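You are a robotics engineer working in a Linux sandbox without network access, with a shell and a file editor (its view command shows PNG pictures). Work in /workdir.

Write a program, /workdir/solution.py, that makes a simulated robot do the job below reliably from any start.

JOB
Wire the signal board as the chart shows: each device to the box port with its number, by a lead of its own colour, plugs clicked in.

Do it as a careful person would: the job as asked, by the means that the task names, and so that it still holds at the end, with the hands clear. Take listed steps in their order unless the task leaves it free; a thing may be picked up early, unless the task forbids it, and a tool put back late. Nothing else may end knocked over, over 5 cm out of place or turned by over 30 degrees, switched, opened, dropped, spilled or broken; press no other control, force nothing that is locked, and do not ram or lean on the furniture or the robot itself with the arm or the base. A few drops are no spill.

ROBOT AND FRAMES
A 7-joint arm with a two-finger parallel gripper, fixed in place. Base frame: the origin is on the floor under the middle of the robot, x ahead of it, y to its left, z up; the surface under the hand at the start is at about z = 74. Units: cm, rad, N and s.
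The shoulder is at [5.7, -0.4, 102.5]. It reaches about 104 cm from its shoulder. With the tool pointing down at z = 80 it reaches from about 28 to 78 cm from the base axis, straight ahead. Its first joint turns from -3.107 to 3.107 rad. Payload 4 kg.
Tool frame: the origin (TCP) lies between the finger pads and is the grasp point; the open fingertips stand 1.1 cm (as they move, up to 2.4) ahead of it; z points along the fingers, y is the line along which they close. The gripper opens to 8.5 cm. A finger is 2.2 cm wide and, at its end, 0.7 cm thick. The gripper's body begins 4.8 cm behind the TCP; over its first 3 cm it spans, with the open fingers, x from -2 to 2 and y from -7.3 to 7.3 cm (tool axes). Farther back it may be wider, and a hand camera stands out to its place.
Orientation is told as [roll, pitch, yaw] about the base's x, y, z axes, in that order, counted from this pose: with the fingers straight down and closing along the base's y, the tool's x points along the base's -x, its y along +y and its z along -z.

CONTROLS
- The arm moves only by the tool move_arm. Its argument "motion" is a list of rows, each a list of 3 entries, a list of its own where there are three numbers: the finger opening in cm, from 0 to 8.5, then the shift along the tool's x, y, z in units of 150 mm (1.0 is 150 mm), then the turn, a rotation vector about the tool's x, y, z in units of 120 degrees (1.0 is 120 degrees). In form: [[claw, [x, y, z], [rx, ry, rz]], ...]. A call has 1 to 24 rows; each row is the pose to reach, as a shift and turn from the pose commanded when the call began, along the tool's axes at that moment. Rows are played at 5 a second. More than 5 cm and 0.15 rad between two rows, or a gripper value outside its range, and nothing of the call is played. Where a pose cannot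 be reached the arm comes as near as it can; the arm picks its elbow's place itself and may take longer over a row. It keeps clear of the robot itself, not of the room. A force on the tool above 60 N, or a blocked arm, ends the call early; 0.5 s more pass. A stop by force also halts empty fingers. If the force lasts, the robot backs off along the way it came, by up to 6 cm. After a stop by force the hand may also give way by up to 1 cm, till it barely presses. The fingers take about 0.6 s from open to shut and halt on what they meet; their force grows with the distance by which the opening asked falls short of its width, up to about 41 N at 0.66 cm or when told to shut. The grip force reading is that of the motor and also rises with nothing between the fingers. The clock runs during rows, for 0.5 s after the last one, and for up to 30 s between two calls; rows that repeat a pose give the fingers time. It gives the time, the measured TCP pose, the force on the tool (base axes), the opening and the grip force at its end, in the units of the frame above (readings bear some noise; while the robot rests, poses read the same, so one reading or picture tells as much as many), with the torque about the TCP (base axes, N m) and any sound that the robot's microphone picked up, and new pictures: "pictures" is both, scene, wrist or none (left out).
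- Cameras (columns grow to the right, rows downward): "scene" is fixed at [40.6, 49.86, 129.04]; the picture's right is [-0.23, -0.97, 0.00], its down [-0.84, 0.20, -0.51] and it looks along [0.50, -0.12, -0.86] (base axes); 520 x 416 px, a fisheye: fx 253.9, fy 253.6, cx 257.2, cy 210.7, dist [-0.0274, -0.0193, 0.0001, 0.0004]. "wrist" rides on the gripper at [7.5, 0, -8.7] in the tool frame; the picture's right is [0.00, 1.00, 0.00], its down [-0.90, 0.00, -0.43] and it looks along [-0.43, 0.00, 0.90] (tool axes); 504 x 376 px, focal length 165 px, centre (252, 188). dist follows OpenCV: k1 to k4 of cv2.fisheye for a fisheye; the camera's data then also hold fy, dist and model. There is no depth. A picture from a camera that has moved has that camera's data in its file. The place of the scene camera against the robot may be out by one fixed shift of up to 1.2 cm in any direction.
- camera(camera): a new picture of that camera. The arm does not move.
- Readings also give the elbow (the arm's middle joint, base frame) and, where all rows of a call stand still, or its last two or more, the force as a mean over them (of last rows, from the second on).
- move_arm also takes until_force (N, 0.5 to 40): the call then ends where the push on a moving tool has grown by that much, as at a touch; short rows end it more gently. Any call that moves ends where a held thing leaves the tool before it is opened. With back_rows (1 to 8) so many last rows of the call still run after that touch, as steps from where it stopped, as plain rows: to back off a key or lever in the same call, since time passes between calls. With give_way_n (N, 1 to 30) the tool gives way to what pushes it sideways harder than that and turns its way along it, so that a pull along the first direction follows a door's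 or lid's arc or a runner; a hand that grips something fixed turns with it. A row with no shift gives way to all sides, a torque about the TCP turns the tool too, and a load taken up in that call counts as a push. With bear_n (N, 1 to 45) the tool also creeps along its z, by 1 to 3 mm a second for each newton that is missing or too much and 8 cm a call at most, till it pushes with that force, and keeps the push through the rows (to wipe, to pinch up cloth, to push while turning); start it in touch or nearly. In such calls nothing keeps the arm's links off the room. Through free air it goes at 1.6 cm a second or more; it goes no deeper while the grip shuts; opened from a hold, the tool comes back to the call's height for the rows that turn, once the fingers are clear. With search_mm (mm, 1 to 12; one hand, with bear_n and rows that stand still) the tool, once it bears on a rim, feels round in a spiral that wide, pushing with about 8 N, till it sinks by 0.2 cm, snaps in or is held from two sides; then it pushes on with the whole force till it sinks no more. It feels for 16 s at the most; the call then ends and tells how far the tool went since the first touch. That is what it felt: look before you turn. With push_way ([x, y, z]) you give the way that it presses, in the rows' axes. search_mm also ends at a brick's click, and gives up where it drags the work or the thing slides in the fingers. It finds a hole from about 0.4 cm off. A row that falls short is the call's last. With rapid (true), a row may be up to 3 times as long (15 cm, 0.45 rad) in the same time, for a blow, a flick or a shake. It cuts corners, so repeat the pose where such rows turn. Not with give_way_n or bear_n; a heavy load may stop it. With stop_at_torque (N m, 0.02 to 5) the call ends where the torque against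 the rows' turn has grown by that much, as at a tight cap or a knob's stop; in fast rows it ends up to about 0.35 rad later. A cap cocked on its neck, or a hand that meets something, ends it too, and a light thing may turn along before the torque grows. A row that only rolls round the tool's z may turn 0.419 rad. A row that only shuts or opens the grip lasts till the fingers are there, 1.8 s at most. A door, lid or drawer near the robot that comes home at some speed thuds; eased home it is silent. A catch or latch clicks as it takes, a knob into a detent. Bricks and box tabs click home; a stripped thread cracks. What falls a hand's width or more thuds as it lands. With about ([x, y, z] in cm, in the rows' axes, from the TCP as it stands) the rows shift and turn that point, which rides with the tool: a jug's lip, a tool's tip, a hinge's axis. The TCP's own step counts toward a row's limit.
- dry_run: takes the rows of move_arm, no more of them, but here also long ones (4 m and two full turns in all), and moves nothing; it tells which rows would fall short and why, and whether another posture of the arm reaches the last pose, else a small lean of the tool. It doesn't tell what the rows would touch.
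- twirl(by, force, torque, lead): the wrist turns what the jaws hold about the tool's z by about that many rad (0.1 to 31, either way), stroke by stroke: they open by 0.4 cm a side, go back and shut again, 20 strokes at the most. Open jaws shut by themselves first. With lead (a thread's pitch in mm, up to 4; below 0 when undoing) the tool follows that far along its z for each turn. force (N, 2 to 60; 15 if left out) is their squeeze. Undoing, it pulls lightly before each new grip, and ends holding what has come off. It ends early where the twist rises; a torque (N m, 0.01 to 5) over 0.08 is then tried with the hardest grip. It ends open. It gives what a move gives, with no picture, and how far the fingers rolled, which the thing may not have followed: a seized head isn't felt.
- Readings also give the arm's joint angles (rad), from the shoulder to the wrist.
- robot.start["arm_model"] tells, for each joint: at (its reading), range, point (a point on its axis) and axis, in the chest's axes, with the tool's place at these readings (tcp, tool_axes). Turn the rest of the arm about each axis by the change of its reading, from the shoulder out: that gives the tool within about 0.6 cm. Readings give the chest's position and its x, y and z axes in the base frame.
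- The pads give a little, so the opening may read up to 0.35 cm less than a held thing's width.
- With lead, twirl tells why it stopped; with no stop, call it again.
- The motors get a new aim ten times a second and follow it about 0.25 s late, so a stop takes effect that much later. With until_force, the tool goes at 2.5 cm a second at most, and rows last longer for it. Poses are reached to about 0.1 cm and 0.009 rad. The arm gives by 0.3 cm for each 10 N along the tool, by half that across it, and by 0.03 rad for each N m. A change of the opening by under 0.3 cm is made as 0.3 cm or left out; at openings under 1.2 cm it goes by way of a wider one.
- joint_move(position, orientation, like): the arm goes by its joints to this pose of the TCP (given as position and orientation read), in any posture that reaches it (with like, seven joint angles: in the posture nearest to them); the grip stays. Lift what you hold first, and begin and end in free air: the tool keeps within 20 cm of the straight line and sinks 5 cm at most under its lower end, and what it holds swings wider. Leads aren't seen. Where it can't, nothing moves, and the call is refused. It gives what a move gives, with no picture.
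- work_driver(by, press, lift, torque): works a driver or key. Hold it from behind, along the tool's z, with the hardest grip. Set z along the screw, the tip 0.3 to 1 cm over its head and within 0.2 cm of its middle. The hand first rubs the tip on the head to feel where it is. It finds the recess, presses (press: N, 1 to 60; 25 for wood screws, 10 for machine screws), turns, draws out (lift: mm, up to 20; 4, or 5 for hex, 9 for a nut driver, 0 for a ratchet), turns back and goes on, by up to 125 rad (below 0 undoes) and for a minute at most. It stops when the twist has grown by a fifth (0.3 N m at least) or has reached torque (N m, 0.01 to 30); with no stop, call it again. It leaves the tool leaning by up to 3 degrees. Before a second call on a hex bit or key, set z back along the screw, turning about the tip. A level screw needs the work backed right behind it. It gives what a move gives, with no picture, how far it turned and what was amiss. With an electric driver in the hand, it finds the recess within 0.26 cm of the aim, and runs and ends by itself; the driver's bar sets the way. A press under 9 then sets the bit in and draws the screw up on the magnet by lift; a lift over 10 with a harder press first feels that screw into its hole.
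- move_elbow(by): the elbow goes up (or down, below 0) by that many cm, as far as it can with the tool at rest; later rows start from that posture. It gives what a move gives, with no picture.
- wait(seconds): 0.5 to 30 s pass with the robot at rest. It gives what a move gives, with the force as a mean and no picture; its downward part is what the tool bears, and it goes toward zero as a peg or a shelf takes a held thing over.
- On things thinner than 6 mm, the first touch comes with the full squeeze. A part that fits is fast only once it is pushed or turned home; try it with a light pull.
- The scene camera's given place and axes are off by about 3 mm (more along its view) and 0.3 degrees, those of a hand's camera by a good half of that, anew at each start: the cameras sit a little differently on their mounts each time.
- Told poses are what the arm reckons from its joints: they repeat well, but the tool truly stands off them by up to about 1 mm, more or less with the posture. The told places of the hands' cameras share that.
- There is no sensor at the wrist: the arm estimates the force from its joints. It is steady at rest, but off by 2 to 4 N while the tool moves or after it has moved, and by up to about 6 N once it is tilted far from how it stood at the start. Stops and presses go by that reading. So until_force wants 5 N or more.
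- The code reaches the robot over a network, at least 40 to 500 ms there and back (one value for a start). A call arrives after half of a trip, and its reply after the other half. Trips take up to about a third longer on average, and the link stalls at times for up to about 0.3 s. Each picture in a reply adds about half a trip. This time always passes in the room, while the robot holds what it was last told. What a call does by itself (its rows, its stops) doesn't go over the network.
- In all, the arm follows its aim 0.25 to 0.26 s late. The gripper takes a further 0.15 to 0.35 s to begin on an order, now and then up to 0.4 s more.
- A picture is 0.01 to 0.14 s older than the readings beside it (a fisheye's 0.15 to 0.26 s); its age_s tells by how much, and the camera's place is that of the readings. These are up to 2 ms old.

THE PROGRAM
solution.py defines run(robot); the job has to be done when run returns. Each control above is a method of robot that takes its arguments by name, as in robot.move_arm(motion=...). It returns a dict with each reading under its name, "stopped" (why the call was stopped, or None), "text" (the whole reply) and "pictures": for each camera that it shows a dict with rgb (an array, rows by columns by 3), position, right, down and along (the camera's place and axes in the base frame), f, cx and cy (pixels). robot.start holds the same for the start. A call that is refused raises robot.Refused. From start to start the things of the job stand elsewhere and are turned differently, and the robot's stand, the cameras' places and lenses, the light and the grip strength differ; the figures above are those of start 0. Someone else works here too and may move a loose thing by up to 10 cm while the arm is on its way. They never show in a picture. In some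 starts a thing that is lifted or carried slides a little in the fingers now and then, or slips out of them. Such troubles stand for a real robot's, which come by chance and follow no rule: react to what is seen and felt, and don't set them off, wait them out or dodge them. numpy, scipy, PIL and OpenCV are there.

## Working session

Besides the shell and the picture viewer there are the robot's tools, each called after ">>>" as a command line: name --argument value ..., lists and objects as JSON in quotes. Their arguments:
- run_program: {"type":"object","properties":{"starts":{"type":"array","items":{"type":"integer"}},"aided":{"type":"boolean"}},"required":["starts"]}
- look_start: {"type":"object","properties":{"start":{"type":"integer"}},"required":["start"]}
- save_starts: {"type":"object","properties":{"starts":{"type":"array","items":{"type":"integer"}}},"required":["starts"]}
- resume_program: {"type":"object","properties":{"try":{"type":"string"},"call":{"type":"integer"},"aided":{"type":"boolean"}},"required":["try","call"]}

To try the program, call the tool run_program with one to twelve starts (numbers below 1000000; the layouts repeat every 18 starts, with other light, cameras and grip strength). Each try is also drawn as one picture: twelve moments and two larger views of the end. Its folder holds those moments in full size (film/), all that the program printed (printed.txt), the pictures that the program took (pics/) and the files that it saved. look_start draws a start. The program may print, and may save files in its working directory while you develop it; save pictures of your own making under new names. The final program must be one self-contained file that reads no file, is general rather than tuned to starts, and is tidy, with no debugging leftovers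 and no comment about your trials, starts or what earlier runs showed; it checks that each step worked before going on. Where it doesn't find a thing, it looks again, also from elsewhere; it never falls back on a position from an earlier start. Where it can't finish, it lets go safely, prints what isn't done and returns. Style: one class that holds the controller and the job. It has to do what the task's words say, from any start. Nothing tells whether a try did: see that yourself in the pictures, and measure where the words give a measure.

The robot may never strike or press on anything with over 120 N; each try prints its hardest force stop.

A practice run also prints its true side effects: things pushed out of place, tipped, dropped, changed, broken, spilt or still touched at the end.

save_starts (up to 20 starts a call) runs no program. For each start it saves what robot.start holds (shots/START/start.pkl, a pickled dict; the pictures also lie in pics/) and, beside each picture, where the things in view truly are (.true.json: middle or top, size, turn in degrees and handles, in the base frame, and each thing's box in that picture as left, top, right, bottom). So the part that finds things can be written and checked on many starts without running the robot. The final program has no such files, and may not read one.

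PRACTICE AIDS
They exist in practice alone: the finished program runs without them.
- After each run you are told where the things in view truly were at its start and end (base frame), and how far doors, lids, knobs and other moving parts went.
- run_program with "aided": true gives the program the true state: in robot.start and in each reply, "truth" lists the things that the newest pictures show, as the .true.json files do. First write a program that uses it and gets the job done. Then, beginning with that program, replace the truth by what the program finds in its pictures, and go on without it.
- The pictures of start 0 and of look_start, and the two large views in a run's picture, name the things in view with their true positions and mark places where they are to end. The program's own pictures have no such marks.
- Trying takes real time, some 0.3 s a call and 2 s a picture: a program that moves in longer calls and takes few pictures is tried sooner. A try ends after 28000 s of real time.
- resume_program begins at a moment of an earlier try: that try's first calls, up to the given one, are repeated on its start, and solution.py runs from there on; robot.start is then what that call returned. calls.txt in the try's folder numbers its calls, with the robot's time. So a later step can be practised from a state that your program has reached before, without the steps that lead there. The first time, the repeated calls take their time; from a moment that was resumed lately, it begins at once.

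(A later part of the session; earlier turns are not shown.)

```bash
cd /workdir; cat src/30_pictures* src/40_board* src/50_plugs*
```

```text
    # -------------------------------------------------------------- pictures

    def read_camera_mount(self, picture):
        axes = np.column_stack([picture["right"], picture["down"], picture["along"]])
        self.mount = Record(position=self.axes.T @ (picture["position"] - self.position),
                            axes=Rotation.from_matrix(self.axes.T @ axes).as_matrix())

    def shoot(self):
        """A wrist picture with the tool's pose and a mask of what the hand does not hide."""
        reply = self.robot.camera(camera="wrist")
        if "position" in reply:
            self.note(reply)
        picture = reply["pictures"]["wrist"]
        rgb = np.asarray(picture["rgb"], np.float32)
        rows, columns = np.indices(rgb.shape[:2])
        free = rows < picture["cy"] + 4 + 0.6 * np.maximum(np.abs(columns - picture["cx"]) - 50, 0)
        return Record(rgb=rgb, free=free.astype(np.float32), f=picture["f"], tcp=self.position, tool=self.axes, tints={},
                      centre=np.array([picture["cx"], picture["cy"]]) - 0.5)

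    def eye(self, shot, mount=None):
        mount = mount or self.mount
        return shot.tcp + shot.tool @ mount.position, shot.tool @ mount.axes

    def project(self, shot, points, mount=None):
        position, axes = self.eye(shot, mount)
        local = (points - position) @ axes
        return shot.centre + shot.f * local[..., :2] / np.maximum(local[..., 2:], 1e-3)

    def rays(self, shot, pixels):
        flat = (pixels - shot.centre) / shot.f
        return unit(np.concatenate([flat, np.ones_like(flat[..., :1])], -1) @ self.eye(shot)[1].T)

    def look(self, target, distance, heading, lean=0.0, strict=1.0):
        """Takes a picture of a point from about this distance and attitude; None if it can't."""
        shots = self.look_from([target], distance, heading, lean, strict)
        return shots and shots[0]

    def look_from(self, targets, distance, heading, lean, strict):
        """Takes a picture of each point, all in one attitude; None if it can't."""
        wishes = np.column_stack(grid([0, -0.5, 0.5, -1.0, 1.0, -1.6, 1.6], [0, 0.25, 0.5, 0.75, -0.25],
                                      [0, -0.25, 0.25, -0.5, 0.5], [0, 4, 9]))
        axes = attitude(np.array([heading, lean, 0]) + wishes[:, :3])
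        offsets = -(distance + wishes[:, 3:]) * axes[:, :, 2] - axes @ self.mount.position
        cost = strict * np.abs(wishes) @ [1.2, 3.0, 3.0, 0.25]
        order = np.argsort(cost)
        for batch in (order[:60], order):
            total = cost[batch] + np.max([self.pose_cost(target + offsets[batch], axes[batch], READY, margin=2.0)
                                          for target in targets], 0)
            if total.min() < cost[batch].max() + 1:
                break
        for k in batch[np.argsort(total)[:min(3, np.isfinite(total).sum())]]:
            shots = []
            for target in targets:
                if self.travel(target + offsets[k], axes[k], rest=2):
                    shots.append(self.shoot())
            if len(shots) == len(targets):
                return shots
        return None

    # ----------------------------------------------------------------- board

    @staticmethod
    def slot_v(slot):
        return PITCH * ((SLOTS - 1) / 2 - slot)

    def socket_local(self, socket):
        row, slot = socket
        return np.array([PORT_U if row == "port" else 0.0, self.slot_v(slot), 0.0])

    def socket_point(self, socket):
        return self.from_board(self.socket_local(socket))

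    def saturation(self, rgb):
        rgb = rgb / self.white
        return (rgb.max(-1) - rgb.min(-1)) / (rgb.max(-1) + 10)

    def read_white(self, shot):
        """Takes the tint of the bright table as the neutral colour."""
        pixels = shot.rgb[shot.free > 0]
        tint = np.median(pixels[pixels.mean(1) >= np.percentile(pixels.mean(1), 70)], axis=0)
        self.white = tint / tint.mean()

    def spot_board(self, shot):
        """Rough board pose from one picture, by matching its pattern from above; None if unseen."""
        scale = 3.0
        u, v = np.meshgrid(np.arange(-6, 12, 1 / scale), np.arange(-21, 21, 1 / scale), indexing="ij")
        across = np.abs((v + PITCH / 2) % PITCH - PITCH / 2)
        in_row = np.abs(v) < PITCH * SLOTS / 2
        device = in_row & (across < DEVICE_SPAN[2]) & (u > DEVICE_SPAN[0]) & (u < DEVICE_SPAN[1])
        label = in_row & (across < LABEL_SIZE / 2) & (
            np.minimum(np.abs(u - PORT_LABEL_U), np.abs(u - DEVICE_LABEL_U)) < LABEL_SIZE / 2)
        box = in_row & (u > BOX_SPAN[0]) & (u < BOX_SPAN[1])
        grey = np.where(label, 0.7, np.where(box, 0.15, np.where(device, 0.5, np.where(in_row, 0.45, 0.8))))
        patterns = [cv2.GaussianBlur(p.astype(np.float32), (0, 0), 1) for p in (grey, device & ~label)]
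        a, b = np.meshgrid(np.arange(-38, 38, 1 / scale), np.arange(-55, 55, 1 / scale), indexing="ij")
        images = (shot.rgb.mean(-1) * shot.free / 255, self.saturation(shot.rgb) * shot.free)
        best = (0.9, None)
        for height in self.table + BOARD_HEIGHT + np.array([0.0, -2.0, 2.0]):
            for heading in np.radians(np.arange(-30, 31, 2)):
                axes = turn(heading * UP)
                points = np.array([60.0, 0, height]) + np.stack([a, b, 0 * a], -1) @ axes.T
                pixels = self.project(shot, points)
                score = sum(correlate(sample(image, pixels), pattern, 0.04) for image, pattern in zip(images, patterns))
                peak = np.unravel_index(np.argmax(score), score.shape)
                if score[peak] > best[0]:
                    best = (score[peak], Record(origin=points[peak] + axes @ [6, 21, 0], axes=axes))
        return best[1]

    def patch(self, shot, image, centre, half, scale):
        """The image as seen from above on a square of the board's top, far side up."""
        steps = np.arange(half * scale, -half * scale - 1, -1) / scale
        u, v = np.meshgrid(steps, steps, indexing="ij")
        return sample(image, self.project(shot, self.from_board(centre + np.stack([u, v, 0 * u], -1))))

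    def sight_marks(self, shot, search):
        """Pairs of a board point and its pixel, for the labels and holes that show clearly."""
        scale, pairs = 20, []
        pale = 1 - self.saturation(shot.rgb)
        bright = shot.rgb.mean(-1) / np.percentile(shot.rgb, 95)
        steps = np.arange(-34, 35) / scale
        u, v = np.meshgrid(steps, steps)
        inset, radius = LABEL_SIZE / 2 - np.maximum(np.abs(u), np.abs(v)), np.hypot(u, v)[16:-16, 16:-16]
        square, disc = (edge * np.exp(-(edge / 0.16) ** 2) for edge in (inset, 0.5 - radius))
        ring = (1 - ((radius - 0.47) / 0.15) ** 2) * np.exp(-0.5 * ((radius - 0.47) / 0.15) ** 2)
        for row, image, pattern, floor in ((PORT_LABEL_U, bright, square, 0.1), (DEVICE_LABEL_U, pale, square, 0.1),
                                           (0.0, pale, disc, 0.1), (PORT_U, bright, ring, 0.02)):
            for slot in range(SLOTS):
                point, half = np.array([row, self.slot_v(slot), 0]), len(pattern) // 2 / scale + search
                if self.patch(shot, shot.free, point, half, 2).min() < 0.9:
                    continue
                score = correlate(self.patch(shot, image, point, half, scale), pattern, floor)
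                offset, height = peak(score)
                if offset is not None and height > 0.1:
                    seen = point + np.append(len(score) // 2 - offset, 0) / scale
                    pairs.append((point, self.project(shot, self.from_board(seen))))
        return pairs

    def feel_height(self):
        """The height of the box's top, by a light touch of the shut fingers; None if there is none."""
        spot = self.from_board([PORT_U - 1.2, self.slot_v(3.5), 0]) + FINGER_END * UP
        axes = attitude([heading_of(spot), 0.0, 0.0])
        self.opening = 1.3
        felt = None
        if self.travel(spot + 2.0 * UP, axes, rest=2):
            self.glide(spot + 0.8 * UP, rest=1)
            if not self.glide(spot - 1.2 * UP, step=0.15, until_force=6):
                felt = self.position[2] - FINGER_END
            self.glide(spot + 5 * UP, opening=READY)
        return felt

    def calibrate(self, shots, height):
        """Fits the board's pose and the camera's mount to the marks in these pictures and the felt height."""
        mount, board, change = self.mount, self.board, np.zeros(10)

        def misfit(change, views):
            self.mount = Record(position=mount.position + mount.axes @ change[:3], axes=mount.axes @ turn(change[3:6]))
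            self.board = Record(origin=board.origin + change[6:9], axes=turn(change[9] * UP) @ board.axes)
            errors = [(self.project(shot, self.from_board(points)) - pixels).ravel() for shot, points, pixels in views]
            errors.append(np.full(9, 0.0 if height is None else (self.board.origin[2] - height) / 0.06))
            return np.concatenate([np.concatenate(errors) / 0.8, change[:3] / [0.15, 0.15, 0.35], change[3:6] / 0.002])

        for search in (1.1, 0.4):
            sighted = [(shot, self.sight_marks(shot, search)) for shot in shots]
            views = [(shot, *map(np.array, zip(*pairs))) for shot, pairs in sighted if pairs]
            if sum(len(points) for _, points, _ in views) < 50:
                return False
            change = least_squares(misfit, change, loss="soft_l1", args=(views,)).x
            errors = misfit(change, views)
        self.table = self.board.origin[2] - BOARD_HEIGHT
        return np.median(np.abs(errors)) < 0.7

    def find_chart(self, shot):
        """Places the chart, as an obstacle, by its row of coloured tiles."""
        image = self.saturation(shot.rgb) * shot.free
        slope, width = np.arange(0.5, 13, 0.5), np.arange(-60, 60, 0.5)
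        tiles = np.outer((slope > CHART_TILES[0]) & (slope < CHART_TILES[1]),
                         np.abs(np.arange(-22, 22.1, 0.5)) < CHART_TILES[2]).astype(np.float32)
        distances, best = np.arange(14, 56, 0.7), 0.5
        for heading in np.radians(np.arange(-40, 41, 2.5)):
            axes = self.board.axes @ turn(heading * UP) @ turn([0, CHART_LEAN, 0])
            feet = self.from_board([0, 0, -BOARD_HEIGHT]) + np.outer(distances, np.cross(axes[:, 1], UP))
            points = feet[:, None, None] + slope[:, None, None] * axes[:, 2] + width[:, None] * axes[:, 1]
            strips = sample(image, self.project(shot, points)).reshape(-1, len(width))
            score = correlate(strips, tiles, 0.1)[::len(slope)]
            row, column = np.unravel_index(np.argmax(score), score.shape)
            if score[row, column] > best:
                best = score[row, column]
                self.chart = Record(origin=feet[row] + (width[column] + 22) * axes[:, 1], axes=axes,
                                    low=(-0.8, -CHART_SIZE[0] / 2 - 1, -12), high=(16, CHART_SIZE[0] / 2 + 1, CHART_SIZE[1] + 1))
        return best > 0.5

    def find_edge(self, shot):
        """Notes where the table's front edge runs."""
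        u, v = np.meshgrid(np.arange(PLATE_SPAN[0] - 1, -45, -0.25), np.arange(-40, 40, 0.5), indexing="ij")
        pixels = self.project(shot, self.from_board(np.stack([u, v, 0 * u - BOARD_HEIGHT], -1)))
        colour = np.median(sample(shot.rgb, pixels), axis=1)
        near = np.median(colour[:20], axis=0)
        beyond = np.abs(colour - near).mean(1) > 0.3 * near.mean()
        self.edge = u[np.argmax(beyond) if beyond.any() else -1, 0]

    def read_wiring(self, shots):
        """One wire for each device: its socket, the port with the same number and its colour."""
        likeness, votes, tints = np.zeros((SLOTS, SLOTS)), np.zeros((SLOTS, SLOTS)), np.zeros((SLOTS, len(COLOURS)))
        for shot in shots:
            def label(row, slot, half):
                point = np.array([row, self.slot_v(slot), 0])
                if self.patch(shot, shot.free, point, LABEL_SIZE / 2, 4).min() > 0.9:
                    return self.patch(shot, shot.rgb.mean(-1), point, half, 10)
                return None

            ports = [label(PORT_LABEL_U, slot, 1.0) for slot in range(SLOTS)]
            for slot in range(SLOTS):
                device = label(DEVICE_LABEL_U, slot, 1.2)
                if device is None:
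                    continue
                top = self.from_board([[-0.9, self.slot_v(slot) + side, 0] for side in (-0.9, 0.9)])
                tints[slot] += [sample(self.tint(shot, colour), self.project(shot, top)).sum() for colour in COLOURS]
                for number, port in enumerate(ports):
                    if port is not None:
                        likeness[slot, number] += correlate(device, port, 2.0).max()
                        votes[slot, number] += 1
        likeness /= np.maximum(votes, 1)
        numbers = linear_sum_assignment(-likeness)[1]
        if likeness[np.arange(SLOTS), numbers].min() < 0.75 or tints.max(1).min() < 1:
            return None
        return [Record(device=("device", slot), port=("port", int(number)), colour=COLOURS[np.argmax(tints[slot])],
                       end=None, bend=0, inwards=0.0, others=[], places=[], styles=STEEP, moves=0, steps=0)
                for slot, number in enumerate(numbers)]

    # ----------------------------------------------------------------- plugs

    def tint(self, shot, colour):
        """How surely each pixel has this colour of lead, or is as "dark" as a pin, from 0 to 1."""
        if colour not in shot.tints:
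            red, green, blue = np.moveaxis(shot.rgb / self.white, -1, 0)
            top = np.maximum(np.maximum(red, green), blue)
            light = np.percentile(top[shot.free > 0], 80)
            if colour == "dark":
                shot.tints[colour] = ramp(top / light, 0.75, 0.25).astype(np.float32)
            else:
                excess = {"yellow": np.minimum(red - blue, 1.3 * (green - blue)) - 1.5 * np.maximum(green - red, 0),
                          "blue": np.minimum(blue - red, 1.7 * (blue - green)),
                          "red": np.minimum(red - blue, 1.3 * (red - green) - 0.6 * np.maximum(green - blue, 0))}[colour]
                shot.tints[colour] = ramp(excess / (top + 0.1 * light), 0.12, 0.5).astype(np.float32)
        return shot.tints[colour]

    def from_above(self, shot, image, middle, reach, scale, height):
        """The image laid on a level square at that height, and the places of its cells."""
        steps = np.arange(-reach * scale, reach * scale + 1) / scale
        x, y = np.meshgrid(steps + middle[0], steps + middle[1], indexing="ij")
        points = np.stack([x, y, 0 * x + height], -1)
        return sample(image, self.project(shot, points)), points

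    def plug_score(self, shot, colour, centres, ways):
        """How much each pose looks like a plug in the picture: about 1 for a clear one."""
        sight = unit(centres - self.eye(shot)[0])
        side = unit(np.cross(ways, sight))
        frame = np.stack([ways, side, np.cross(ways, side)], -2)

        def mean(name, spots):
            pixels = self.project(shot, centres[..., None, :] + np.array(spots) @ frame)
            return (sample(self.tint(shot, name), pixels) * sample(shot.free, pixels)).mean(-1)

        barrel = mean(colour, [(s, k, np.sqrt(0.64 - k * k)) for s in (-0.85, 0, 0.85) for k in (-0.55, 0, 0.55)])
        beside = mean(colour, [(s, k, 0) for s in (-0.8, 0, 0.8) for k in (-1.2, 1.2)] + [(-2.2, -0.9, 0), (-2.2, 0.9, 0)])
        nut = mean(colour, [(1.75, -0.3, 0.7), (1.75, 0.3, 0.7), (2.7, 0, 0.3)])
        boot = mean(colour, [(-1.8, 0, 0.3), (-2.3, 0, 0.2)])
        pin = mean("dark", [(2.6, 0, 0.3), (2.9, 0, 0.2)])
        around = mean("dark", [(2.9, -1.0, 0), (2.9, 1.0, 0)])
        return barrel * (0.45 + 0.15 * boot + 0.4 * pin) - 0.4 * beside - 0.4 * nut - 0.1 * around

    def spot_plugs(self, shot, colours=COLOURS, height=None):
        """The plugs in one picture, taken to lie level at this height."""
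        scale, found = 5, []
        height = self.table + PLUG_RADIUS if height is None else height
        eye = self.eye(shot)[0]
        middle = eye + shot.tool[:, 2] * (eye[2] - height) / max(-shot.tool[2, 2], 0.5)
        ways = level(np.radians(np.arange(0, 360, 10)))
        shifts = np.array([(x, y, 0) for x in np.arange(-0.8, 0.81, 0.2) for y in np.arange(-0.8, 0.81, 0.2)])
        for colour in colours:
            view, points = self.from_above(shot, self.tint(shot, colour) * shot.free, middle, 36, scale, height)
            depth = cv2.distanceTransform((view > 0.45).astype(np.uint8), cv2.DIST_L2, 5) / scale
            depth[(depth > 1.9) | (length(points - eye) > 2.0 * (eye[2] - height)) | self.hidden(points, eye)] = 0
            for _ in range(24):
                cell = np.unravel_index(np.argmax(depth), depth.shape)
                if depth[cell] < 0.55:
                    break
                depth[length(points - points[cell]) < 1.5] = 0
                centres, tried = np.broadcast_arrays(points[cell] + shifts[:, None], ways)
                score = self.plug_score(shot, colour, centres, tried)
                best = np.unravel_index(np.argmax(score), score.shape)
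                if score[best] > 0.55:
                    found.append(Record(colour=colour, centre=centres[best], way=tried[best], score=score[best]))
        return self.distinct(found)

    def hidden(self, points, eye):
        """Which points the devices or the chart cover, seen from the eye."""
        covered = np.zeros(points.shape[:-1], bool)
        start, ends = self.to_board(eye), self.to_board(points)
        for height in (0.0, -1.0, -2.0, -3.0):
            crossing = start + (ends - start) * ((height - start[2]) / (ends[..., 2:] - start[2]))
            covered |= ((np.abs(crossing[..., 1]) < PITCH * SLOTS / 2) & (crossing[..., 0] < DEVICE_SPAN[1])
                        & (crossing[..., 0] > DEVICE_SPAN[0] - (1.0 if height < 0 else 0)) & (ends[..., 2] < height))
        if self.chart is not None:
            start, ends = ((p - self.chart.origin) @ self.chart.axes for p in (eye, points))
            crossing = start + (ends - start) * (start[0] / (start[0] - ends[..., :1] - 1e-6))
            covered |= (ends[..., 0] > 0) & (np.abs(crossing[..., 1]) < CHART_SIZE[0] / 2)
        return covered | (np.abs(self.to_board(points)[..., 1]) > 62)

    @staticmethod
    def distinct(plugs):
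        kept = []
        for plug in sorted(plugs, key=lambda p: -p.score):
            if all(length(plug.centre - other.centre) > 1.45 for other in kept):
                kept.append(plug)
        return kept

    def outline_distance(self, shot, pixels, centre, way, part):
        """Signed distance, in pixels, from the outline of one part of a plug."""
        frame = axes_from(way, np.cross(way, centre - self.eye(shot)[0]))
        circle = level(np.arange(16) * np.pi / 8) @ frame.T
        rims = self.project(shot, np.concatenate([centre + place * way + radius * circle for place, radius in part]))
        corners = rims[cv2.convexHull(rims.astype(np.float32), returnPoints=False)[:, 0]]
        normals = unit(np.roll(corners, -1, 0) - corners) @ [[0, -1], [1, 0]]
        return (pixels @ normals.T - (corners * normals).sum(1)).max(1)

    def fit_plug(self, shots, plug, stiffness):
        """Fits a plug's outline to the pictures.

        Its pose changes along, across and above itself, then in yaw and pitch; the
        stiffness tells how firmly each of these five is held to the given pose.
        """
        side = unit(np.cross(UP, plug.way))
        frame = np.array([plug.way, side, np.cross(plug.way, side)])

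        def pose(change):
            return plug.centre + change[:3] @ frame, unit(frame[0] + change[3:] @ frame[1:] / TIP)

        def misfit(change, views):
            centre, way = pose(change)
            errors = [change * stiffness]
            for shot, pixels, tint, dark, weight in views:
                barrel, boot, nut, pin = (ramp(self.outline_distance(shot, pixels, centre, way, part), 1.2, -1.2)
                                          for part in (BARREL, BOOT, NUT, PIN))
                facing = np.dot(way, self.eye(shot)[0] - centre) > 0
                body = np.maximum(barrel, boot) * (1 - nut * facing)
                errors += [weight[0] * (body - tint), weight[1] * (1 - nut) * (pin - dark)]
            return np.concatenate(errors)

        change = np.zeros(5)
        for margin in (0.7, 0.35):
            centre, way = pose(change)
            views = []
            for shot in shots:
                size = shot.f / np.dot(centre - self.eye(shot)[0], self.eye(shot)[1][:, 2])
                steps = np.arange(-int(5 * size), 5 * size, max(1, int(size / 7)))
                pixels = np.round(self.project(shot, centre)) + np.stack(np.meshgrid(steps, steps), -1).reshape(-1, 2)
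                gap = [self.outline_distance(shot, pixels, centre, way, part) / size for part in (BARREL, NUT, PIN)]
                weight = np.array([gap[0] < margin, (gap[2] < margin) & (gap[1] > 0.1) & (gap[0] > 0.1)])
                weight = weight * sample(shot.free, pixels) * (steps[1] - steps[0]) * 7 / size
                used = weight.any(0)
                if used.any():
                    views.append((shot, pixels[used], *(sample(self.tint(shot, name), pixels[used])
                                                        for name in (plug.colour, "dark")), weight[:, used]))
            change = least_squares(misfit, change, args=(views,), loss="soft_l1", f_scale=0.5, max_nfev=12, xtol=1e-3).x
        centre, way = pose(change)
        score = min(self.plug_score(shot, plug.colour, centre, way) for shot in shots)
        return Record(colour=plug.colour, centre=centre, way=way, score=score)

    def measure(self, shots, colour, around, reach):
        """The plugs of this colour near a point, in any attitude, from two pictures."""
        def best_of(centres, ways):
            centres, ways = np.broadcast_arrays(centres[:, None], ways)
            score = sum(self.plug_score(shot, colour, centres, ways) for shot in shots) / len(shots)
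            score[centres[..., 2] + TIP * ways[..., 2] < self.table] = 0
            best = np.unravel_index(np.argmax(score), score.shape)
            return Record(colour=colour, centre=centres[best], way=ways[best], score=score[best])

        def directions(headings, pitches):
            headings, pitches = grid(headings, pitches)
            return np.cos(pitches)[:, None] * level(headings) + np.sin(pitches)[:, None] * UP

        eye, height = self.eye(shots[0])[0], self.table + PLUG_RADIUS
        view, points = self.from_above(shots[0], self.tint(shots[0], colour) * shots[0].free, around, int(reach) + 4, 5, height)
        depth = cv2.distanceTransform((view > 0.45).astype(np.uint8), cv2.DIST_L2, 5) / 5
        solid = cv2.erode(self.tint(shots[1], colour), np.ones((5, 5)))
        shifts = np.column_stack(grid(*[[-0.6, -0.3, 0, 0.3, 0.6]] * 2, [-0.3, 0, 0.3]))
        found = []
        for _ in range(40):
            cell = np.unravel_index(np.argmax(depth), depth.shape)
            if depth[cell] < 0.55:
                break
            depth[length(points - points[cell]) < 1.0] = 0
            centres = points[cell] + np.outer(np.arange(0, 9, 0.35), (eye - points[cell]) / (eye[2] - height))
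            centres = centres[(sample(solid, self.project(shots[1], centres)) > 0.5) & (self.fixture_gap(centres) > -0.3)
                              & (length((centres - around)[:, :2]) < reach + 1)]
            if len(centres):
                plug = best_of(centres, directions(np.radians(np.arange(0, 360, 15)), np.radians(np.arange(-75, 31, 15))))
                if plug.score > 0.35:
                    near = np.array([-0.15, 0, 0.15])
                    found.append(best_of(plug.centre + shifts, directions(heading_of(plug.way) + near, np.arcsin(plug.way[2]) + near)))
        plugs = [self.fit_plug(shots, plug, 1.0) for plug in self.distinct(found)[:5] if plug.score > 0.55]
        for k, plug in enumerate(plugs):
            if plug.centre[2] < height + 0.15 and abs(plug.way[2]) < 0.1:
                flat = Record(colour=colour, centre=np.append(plug.centre[:2], height), way=level(heading_of(plug.way)))
                plugs[k] = self.fit_plug(shots, flat, np.array([1, 1, 1000, 1, 1000]))
        return self.distinct([plug for plug in plugs if plug.score > 0.7 and self.fixture_gap(plug.centre) > -0.3])

    def in_clear_view(self, shot, points):
        eye = self.eye(shot)[0]
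        pixels = self.project(shot, points)
        inside = (np.abs(pixels - shot.centre) < shot.centre - 12).all(-1) & (sample(shot.free, pixels - [0, -10]) > 0.9)
        return inside & (length(points - eye) < 1.7 * (eye[2] - self.table)) & ~self.hidden(points, eye)

    def take_stock(self, shot):
        """Brings the list of loose plugs and the map of what lies on the table up to date."""
        found = [plug for plug in self.spot_plugs(shot) if plug.score > 0.65 and self.fixture_gap(plug.centre) > 0.5]
        unseen = [plug for plug in self.loose if not self.in_clear_view(shot, plug.centre)]
        self.loose = self.distinct(found + unseen)
        coloured = cv2.dilate(np.max([self.tint(shot, colour) for colour in COLOURS], 0), np.ones((3, 3)))
        seen = self.in_clear_view(shot, self.ground)
        self.clutter[seen] = sample(coloured, self.project(shot, self.ground[seen])) > 0.5
        return found

    def room_at(self, points):
        """Distance on the table to the nearest lead seen there."""
        room = cv2.distanceTransform((~self.clutter).astype(np.uint8), cv2.DIST_L2, 5) * 0.4
        return sample(room, (points - self.ground[0, 0]) @ self.board.axes[:, 1::-1] / 0.4)
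```

```bash
cd /workdir; cat src/60_grasp*
```

```text
    # -------------------------------------------------------------- grasping

    @staticmethod
    def grasp_poses(centres, ways, leans, flips, skews, rolls, bites):
        """Tool poses that pinch a plug's barrel with a corner of the pads.

        The fingers lean towards the camera's side, which is that of the plug's tip
        or, flipped, of its tail; they may be skewed and rolled against the plug,
        and they reach past its axis by the bite.
        """
        pitch = np.arcsin(np.clip(ways[..., 2], -1, 1)) * (1 - 2 * flips)
        heading = heading_of(ways) + np.pi * flips + skews
        axes = (attitude(np.stack([heading, pitch, rolls], -1)) @ DOWN_AXES
                @ attitude(np.stack([0 * leans, leans, 0 * leans], -1)))
        slope = np.maximum(np.abs(np.sin(leans)), 1e-6)
        inward = np.minimum(bites / slope / 2, FINGER_HALF_WIDTH)
        spot = np.stack([np.sign(leans) * (inward - FINGER_HALF_WIDTH), 0 * leans,
                         FINGER_END - (bites - inward * slope) / np.cos(leans)], -1)
        return centres - (axes @ spot[..., None])[..., 0], axes

    def pose_cost(self, positions, axes, opening, margin=0.0, floor=0.1, shyness=2.5):
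        """Cost of hand poses by reach and clearance; inf where one is not possible."""
        points, radii = self.hand_at(positions, axes, opening, with_plug=False)
        gap = self.fixture_gap(points) - radii - margin
        low = points[..., 2] - radii - self.table - 1.5 * margin
        cost = np.full(len(positions), np.inf)
        free = (gap[:, :PADS].min(1) > 0.1) & (gap[:, PADS:].min(1) > 0.4) & (low.min(1) > floor)
        if free.any():
            joints, awkward = self.postures(positions[free], axes[free])
            cost[free] = (awkward + np.where(self.arm_gap(joints) > 1, 0, np.inf) + ramp(gap[free].min(1), 1.2, 0)
                          + shyness * self.tangle(points[free], radii).max(1))
        return cost

    @staticmethod
    def way_back(axes, way):
        """The direction in which fingers with these axes leave a plug without sweeping along it."""
        fingers = axes[..., 2]
        return unit(0.8 * unit((fingers @ way)[..., None] * way - fingers) - fingers + 0.5 * UP)

    def plan_grasp(self, plug, styles, by_pin=False):
        """The best grasp of a plug in one of these styles; all but the rough ones are fit for plugging."""
        raised = plug.centre[2] > self.table + PLUG_RADIUS + 0.2
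        for_plugging = styles is not ROUGH
        places, openings = [0, 1.3], (READY, READY - 0.6)
        if for_plugging:
            places = [GRIP_PLACE, GRIP_PLACE + 0.4]
            skews, rolls, bites = ([0, -10, 10], range(-180, 180, 15), [BITE, 0.9]) if raised else ([0, -8, 8], [0], [BITE])
        elif by_pin:
            places, openings, skews, rolls, bites = [2.8, 3.05, 3.35], (1.3,), [0], [0], [BITE]
        elif raised:
            skews, rolls, bites = [0], range(-180, 180, 20), [0.4, 0.9]
        else:
            skews, rolls, bites = [0, -12, 12, -24, 24, -34, 34], [0, -9, 9], [BITE, 0.35]
        style, places, skews, rolls, bites = grid(range(len(styles)), places, np.radians(skews), np.radians(rolls), bites)
        leans, flips, wish = np.array(styles)[style].T
        wish = (wish + (places - places[0]) / np.ptp(places) + (8 if for_plugging else 4) * np.abs(skews)
                + 2.5 * np.abs(rolls) * length(plug.way[:2]) + 2 * (bites.max() - bites) + 2 * by_pin)
        positions, axes = self.grasp_poses(plug.centre + np.outer(places, plug.way), plug.way, np.radians(leans),
                                           flips, skews, rolls, bites)
        cost = np.array([wish + openings[0] - opening + self.pose_cost(positions, axes, opening)
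                         + self.crowding(plug, positions, axes, opening + 2.0 * np.abs(skews), by_pin) for opening in openings])
        starts = positions + 5 * self.way_back(axes, plug.way)
        hopeful = cost.min(0) < min(cost.min() + 5, 20)
        cost[:, ~hopeful] = np.inf
        if hopeful.any():
            cost[:, hopeful] += self.pose_cost(starts[hopeful], axes[hopeful], READY, shyness=1.0)
        narrow, best = np.unravel_index(np.argmin(cost), cost.shape)
        if not np.isfinite(cost[narrow, best]):
            return None
        return Record(position=positions[best], axes=axes[best], cost=cost[narrow, best], for_plugging=for_plugging,
                      on_table=for_plugging and not raised, tolerance=0.42 if raised else 0.3,
                      opening=openings[narrow] + 2.0 * abs(skews[best]), width=2 * (PIN[0][1] if by_pin else PLUG_RADIUS))

    def missed(self, plug):
        """How often a plug at this place could not be measured or taken."""
        return sum(length(plug.centre - point) < 2.2 for point in self.misses)

    def forgive(self, place):
        """Drops the misses at a place whose plug has been moved."""
        self.misses = [point for point in self.misses if length(point - place) > 3]

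    def any_grasp(self, plug, styles):
        """A grasp fit for plugging, unless a rough one, by the barrel or the pin, is much better or has yet to be tried."""
        missed, best = self.missed(plug), None
        for number, (kind, by_pin, extra) in enumerate(((styles, False, 0.0), (ROUGH, False, 4.0), (ROUGH, True, 4.0))):
            extra += 10 * (missed > 0 and number != missed % 3)
            grasp = self.plan_grasp(plug, kind, by_pin) if best is None or best.cost > extra + 1 else None
            if grasp and (best is None or grasp.cost + extra < best.cost):
                best = grasp
                best.cost += extra
        if best:
            best.cost += 1.5 * missed
        return best

    def bend_of(self, plug):
        """1 where the lead's other plug lies to the right of this one, -1 to the left, 0 if unknown."""
        right = np.cross(plug.way, UP)
        mates = [other.centre - plug.centre for other in self.loose if other.colour == plug.colour
                 and 1.5 < length(other.centre - plug.centre) < 7 and other.way @ plug.way > 0.6]
        return np.sign(min(mates, key=lambda m: abs(m @ plug.way) + abs(length(m) - 3.4)) @ right) if mates else 0

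    @staticmethod
    def plug_gap(points, plug):
        """About how far points are from a plug and the start of its cable."""
        along = (points - plug.centre) @ plug.way
        aside = length(points - plug.centre - along[..., None] * plug.way)
        return np.min([np.maximum(aside - max(near[1], far[1]), np.maximum(near[0] - along, along - far[0]))
                       for near, far in (CABLE, BOOT, BARREL, NUT, PIN)], 0)

    def crowding(self, plug, positions, axes, openings, by_pin):
        """Grows where the fingertips would come down on leads, or on plugs next to this one."""
        balls = self.hand_balls(0.0)[:PADS]
        spread = balls[:, :3] + np.sign(balls[:, 1:2]) * openings[:, None, None] * [0, 0.5, 0]
        points, radii = positions[:, None] + spread @ np.swapaxes(axes, -1, -2), balls[:, 3]
        low = ramp(points[..., 2] - radii - self.table, 1.5, 0.3) * (radii > 0)
        cost = 8 * (low * (self.room_at(points) < 0.15)).sum(1) / np.maximum(low.sum(1), 4)
        for other in [p for p in self.loose if 1.3 < length((p.centre - plug.centre)[:2]) < 8] + [plug] * by_pin:
            cost += 14 * ramp((self.plug_gap(points, other) - radii).min(1), 0.12, -0.35)
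        return cost

    def inspect(self, colour, point, side, reach, heading, base, lean=0.2):
        """The plugs of this colour within reach of a point, measured from two places."""
        shots = self.look_from([point - base * side, point + base * side], 16 + 0.5 * reach, heading, lean, 0.6)
        if shots is None:
            return []
        self.take_stock(shots[1])
        plugs = self.measure(shots, colour, point, reach)
        for plug in plugs:
            self.forget(plug)
        self.loose += plugs
        self.trace("measured", plugs)
        return plugs

    def forget(self, plug):
        self.loose = [other for other in self.loose if length((other.centre - plug.centre)[:2]) > 1.5]

    def feel_table(self):
        """Lowers the fingertips till they are just clear of the table, and gives its height."""
        position, axes = self.aim
        self.glide(position - 0.6 * UP, step=0.08, until_force=5.5)
        points, radii = self.hand_at(self.position, self.axes, self.opening)
        height = (points[:, 2] - radii).min()
        if height > self.table + 0.25:
            self.trace("MET table", height - self.table, self.reply["ft_force"], self.reply["stopped"])
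            raise Trouble("the fingers met something beside the plug")
        self.glide(np.append(position[:2], self.position[2] + 0.08), axes)
        return height

    def pinch(self, plug, grasp):
        """Closes the fingers on a measured plug, if they get near enough to the planned pose."""
        if self.popped:
            raise Trouble("a plug was heard to come out")
        self.opening = grasp.opening
        back = self.way_back(grasp.axes, plug.way)
        if not self.travel(grasp.position + 5 * back, grasp.axes):
            raise Trouble("the plug is out of reach")
        self.glide(grasp.position + 1.2 * back, step=1.2)
        self.glide(grasp.position, step=0.3, rest=1, until_force=9)
        if length(self.position - grasp.position) > grasp.tolerance:
            self.trace("MET", self.position - grasp.position, back, np.array(self.reply["ft_force"]), self.reply["stopped"], "call", self.robot.n)
            raise Trouble("the fingers met something beside the plug")
        if grasp.on_table:
            plug.centre[2] += self.feel_table() - self.table
        self.trace("closing")
        width = self.grip(0.0)
        way = self.axes.T @ plug.way
        centre = self.axes.T @ (plug.centre - self.position)
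        self.trace("grip", width, self.reply["grip_force"], centre, way, getattr(grasp, "cost", 0.0), np.degrees(angles_of(self.axes)))
        if abs(width - grasp.width) > (0.16 if grasp.for_plugging else 0.12 + 0.22 * grasp.width):
            raise Trouble("the fingers did not close on the plug alone")
        self.held = Record(colour=plug.colour, centre=centre * [1, 0, 1], way=unit(way * [1, 0, 1]), width=grasp.width)

    def take(self, plug, grasp):
        """Pinches a loose plug and lifts it a little."""
        self.misses.append(plug.centre.copy())
        self.pinch(plug, grasp)
        self.forgive(plug.centre)
        self.forget(plug)
        self.glide(grasp.position + 3 * UP, step=1.0)
        self.check_hold()

    def plan_cable_grasp(self, plug):
        """A stretch of cable behind a plug, with room for the fingers on both sides, and a grasp for it."""
        side, behind = level(heading_of(plug.way) + np.pi / 2), plug.centre - 6 * plug.way
        shots = self.look_from([behind - 3.5 * side, behind + 3.5 * side], 17, heading_of(behind), 0.1, 0.6)
        if shots is None:
            return None, None
        self.take_stock(shots[1])
        back, across, heights, skews = grid(np.arange(4, 13, 0.75), np.arange(-4, 4.01, 0.125), [0.3, 0.8, 1.3],
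                                            np.radians(np.arange(-48, 49, 12)))
        centres = plug.centre + np.outer(back, np.cross(UP, side)) + np.outer(across, side)
        centres[:, 2] = self.table + heights
        ways = level(heading_of(plug.way) + skews)

        def tints(colours, offsets):
            spots = np.column_stack(grid([-1.1, 0, 1.1], offsets)) @ np.stack([ways, np.cross(UP, ways)], 1)
            pixels = [self.project(shot, centres[:, None] + spots) for shot in shots]
            return np.array([sample(sum(self.tint(shot, colour) for colour in colours) * shot.free, where).mean(1)
                             for shot, where in zip(shots, pixels)])

        score = (tints([plug.colour], [-0.15, 0.15]).min(0) - 3 * tints(COLOURS, [-1.4, -0.7, 0.7, 1.4]).max(0)
                 - 0.02 * back - 0.03 * np.abs(across) - ramp(self.to_board(centres)[:, 0] - self.edge, 2.5, 1.0))
        kept, style = grid(np.argsort(-score)[:40], range(len(ROUGH)))
        leans, flips, wish = np.array(ROUGH)[style].T
        positions, axes = self.grasp_poses(centres[kept], ways[kept], np.radians(leans), flips, 0 * leans, 0 * leans,
                                           heights[kept] - 0.12)
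        cost = (np.where(score[kept] > 0.2, -10 * score[kept], np.inf) + 3 * wish
                + sum(self.pose_cost(positions + rise * UP, axes, 1.3) for rise in (0, 5)))
        best = int(np.argmin(cost))
        self.trace("cable", score[kept[best]], back[kept[best]], across[kept[best]], heights[kept[best]], cost[best])
        if not np.isfinite(cost[best]):
            return None, None
        return (Record(colour=plug.colour, centre=centres[kept[best]], way=ways[kept[best]]),
                Record(position=positions[best], axes=axes[best], opening=1.3, width=CABLE_PINCHED,
                       on_table=True, tolerance=0.3, for_plugging=False))

    def draw_aside(self, plug):
        """Draws a plug that is hard to get at into the open by its cable; gives its new place, or None if it can't."""
        cable, grasp = self.plan_cable_grasp(plug)
        if cable is None:
            return None
        self.take(cable, grasp)
        shifts = 5.5 * level(np.radians(np.arange(0, 360, 20)))
        places = plug.centre + shifts
        room = np.min([self.room_at(places), self.fixture_gap(places), self.to_board(places)[:, 0] - self.edge - 3], 0)
        cost = self.pose_cost(grasp.position + shifts + UP, np.array([grasp.axes] * len(shifts)), READY) - 2 * room
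        shift = shifts[np.argmin(cost)] * np.isfinite(cost.min())
        self.glide(grasp.position + shift + 2 * UP, step=1.0)
        self.glide(grasp.position + shift + 0.5 * UP, step=0.3, until_force=7)
        self.withdraw()
        self.forgive(plug.centre)
        self.trace("drawn", shift)
        return plug.centre + shift

    def still_holds(self):
        return abs(self.reply["grip_width"] - self.held.width) < 0.12 + 0.27 * self.held.width

    def check_hold(self):
        if not self.still_holds():
            raise Trouble("the plug slipped out of the fingers")

    def withdraw(self):
        """Opens the fingers and draws them back a little."""
        self.grip(max(self.opening, READY))
        self.held = None
        self.glide(self.aim[0] + 2 * UP - 3 * self.axes[:, 2], step=1.5)

    def lift_across(self, position, axes):
        """Takes a loose lead to a pose; where the board is in between, so high that the other plug passes over it."""
        track = np.linspace(self.position, position, 20) * [1, 1, 0] + (self.table + 1) * UP
        if self.fixture_gap(track[2:-2]).min() > 0.5:
            return self.travel(position, axes)

        def plan(here):
            goal = self.station(position, axes)
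            heights, uprights, eases = grid([39.0, 34.0], [0.0, 1.0], [0.0, 0.4, 0.8])
            chains = [[here, *(self.eased(self.raised(end, height, 0, upright), ease) for end in (here, goal)), goal]
                      for height, upright, ease in zip(heights, uprights, eases)]
            return chains, 2 * (39 - heights)

        self.trace("across")
        return self.take_route(plan)

    def set_down(self, centres, ways, cost, styles, bring, bend=0):
        """Brings the held plug to the best of these poses from which it can be taken in the best style, and lets go.

        It is brought in from the side of its mate, so that the two are drawn apart.
        """
        cost = cost + sum(3 * (length(centres - point) < 4) for point in self.misses)
        order = np.argsort(cost)[:500]
        centres, ways, zero = centres[order], ways[order], np.zeros(len(order))
        lean, flip, _ = min(styles, key=lambda style: style[2])
        positions, axes = self.grasp_poses(centres, ways, zero + np.radians(lean), zero + flip, zero, zero, zero + BITE)
        cost = cost[order] + self.pose_cost(positions, axes, READY) + self.pose_cost(positions + 5 * UP, axes, READY)
        kept, tips = grid(np.argsort(cost)[:120], [0.0, 0.45, -0.45])
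        centres, ways = centres[kept], ways[kept]
        side = np.sign(self.held.way[0])
        lean = np.pi / 2 - np.arctan2(abs(self.held.way[0]), self.held.way[2]) + np.arcsin(ways[:, 2]) - tips
        axes = attitude(np.column_stack([heading_of(ways) + np.pi * (side < 0), side * lean, 0 * lean]))
        positions = centres - axes @ self.held.centre + np.outer(0.15 + 1.8 * np.abs(tips), UP)
        starts = positions + 3.5 * UP + 6 * bend * unit(np.cross(ways, UP))
        cost = (cost[kept] + 3 * np.abs(tips) + self.pose_cost(positions, axes, READY, floor=-1.0)
                + self.pose_cost(starts, axes, READY))
        for best in np.argsort(cost)[:4]:
            if np.isfinite(cost[best]) and bring(starts[best], axes[best]):
                self.glide(positions[best] + 1.5 * UP, step=1.0)
                self.glide(positions[best], step=0.3, until_force=7)
                self.withdraw()
                self.trace("set down", self.to_board(centres[best]), np.degrees(heading_of(ways[best])), tips[best], cost[best])
                return centres[best]
        raise Trouble("there is no place to lay the plug")

    def lay_within_reach(self, styles, bend):
        """Lays a loose lead's plug on a free spot where it can be taken for plugging; gives that spot."""
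        start, way = self.position + self.axes @ self.held.centre, self.axes @ self.held.way
        now = heading_of(way) if abs(way[2]) < 0.9 else angles_of(self.axes)[0]
        u, v, heading = grid(np.arange(self.edge + 6, 24, 3.0), np.arange(-48, 49, 3.0), np.radians(np.arange(-100, 101, 20)))
        centres, ways = self.from_board(np.column_stack([u, v, 0 * u + PLUG_RADIUS - BOARD_HEIGHT])), level(heading)
        mates = centres + 4 * bend * np.cross(ways, UP)
        room = np.min([np.minimum(self.room_at(spots), self.fixture_gap(spots))
                       for spots in [centres + s * ways for s in (-4, -1, 2, 4)] + [mates]], 0)
        wrist = centres - 27 * ways - self.arm.point[0]
        cost = (length(centres - start) / 10 + 0.7 * np.abs(wrap(heading - now)) + 6 * ramp(room, 4.0, 1.5)
                + 8 * ramp(length(wrist[:, :2]), 62, 72) + 3 * ramp(length(centres[:, :2]), 62, 76)
                + sum(4 * ramp(self.to_board(spots)[:, 0], self.edge + 11, self.edge - 3) ** 2 * 3
                      for spots in (centres, mates - 14 * ways, mates + 2 * ways)))
        return self.set_down(centres, ways, np.where(room > 1.5, cost, np.inf), styles, self.lift_across, bend)

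    def stand_free_end(self, wire):
        """Stands a lead's second plug on its tip, along the board's front and at a new place; gives that place.

        It keeps its angle to the line from the first plug, so that it does not spring back.
        """
        anchor, = self.seated_of(wire)
        base, start = self.socket_point(anchor), self.position + self.axes @ self.held.centre
        twist = np.clip(wrap(heading_of(self.axes @ self.held.way) - heading_of(start - base)), -0.8, 0.8)
        u, aside, skew = grid(self.lane() + np.array([1.5, 0, -1.5]), np.arange(-12, 13, 2.0), [-0.25, 0, 0.25])
        tips = self.from_board(np.column_stack([u, self.slot_v(anchor[1]) + aside, 0 * u + 0.4 - BOARD_HEIGHT]))
        ways = unit(level(heading_of(tips - base) + twist + skew) - 0.37 * UP)
        cost = (np.abs(length(tips - base) - 14) / 3 + length(tips - start) / 15 + 2 * np.abs(skew)
                + 3 * ramp(np.abs(ways @ self.board.axes[:, 0]), 0.5, 0.95)
                + 6 * ramp(self.room_at(tips - 1.5 * ways), 4.0, 1.0)
                + sum(3 * ramp(length(tips - TIP * ways - place), 6, 2) for place in wire.places))
        wire.places.append(self.set_down(tips - TIP * ways, ways, cost, wire.styles, self.travel))
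        return wire.places[-1]
```

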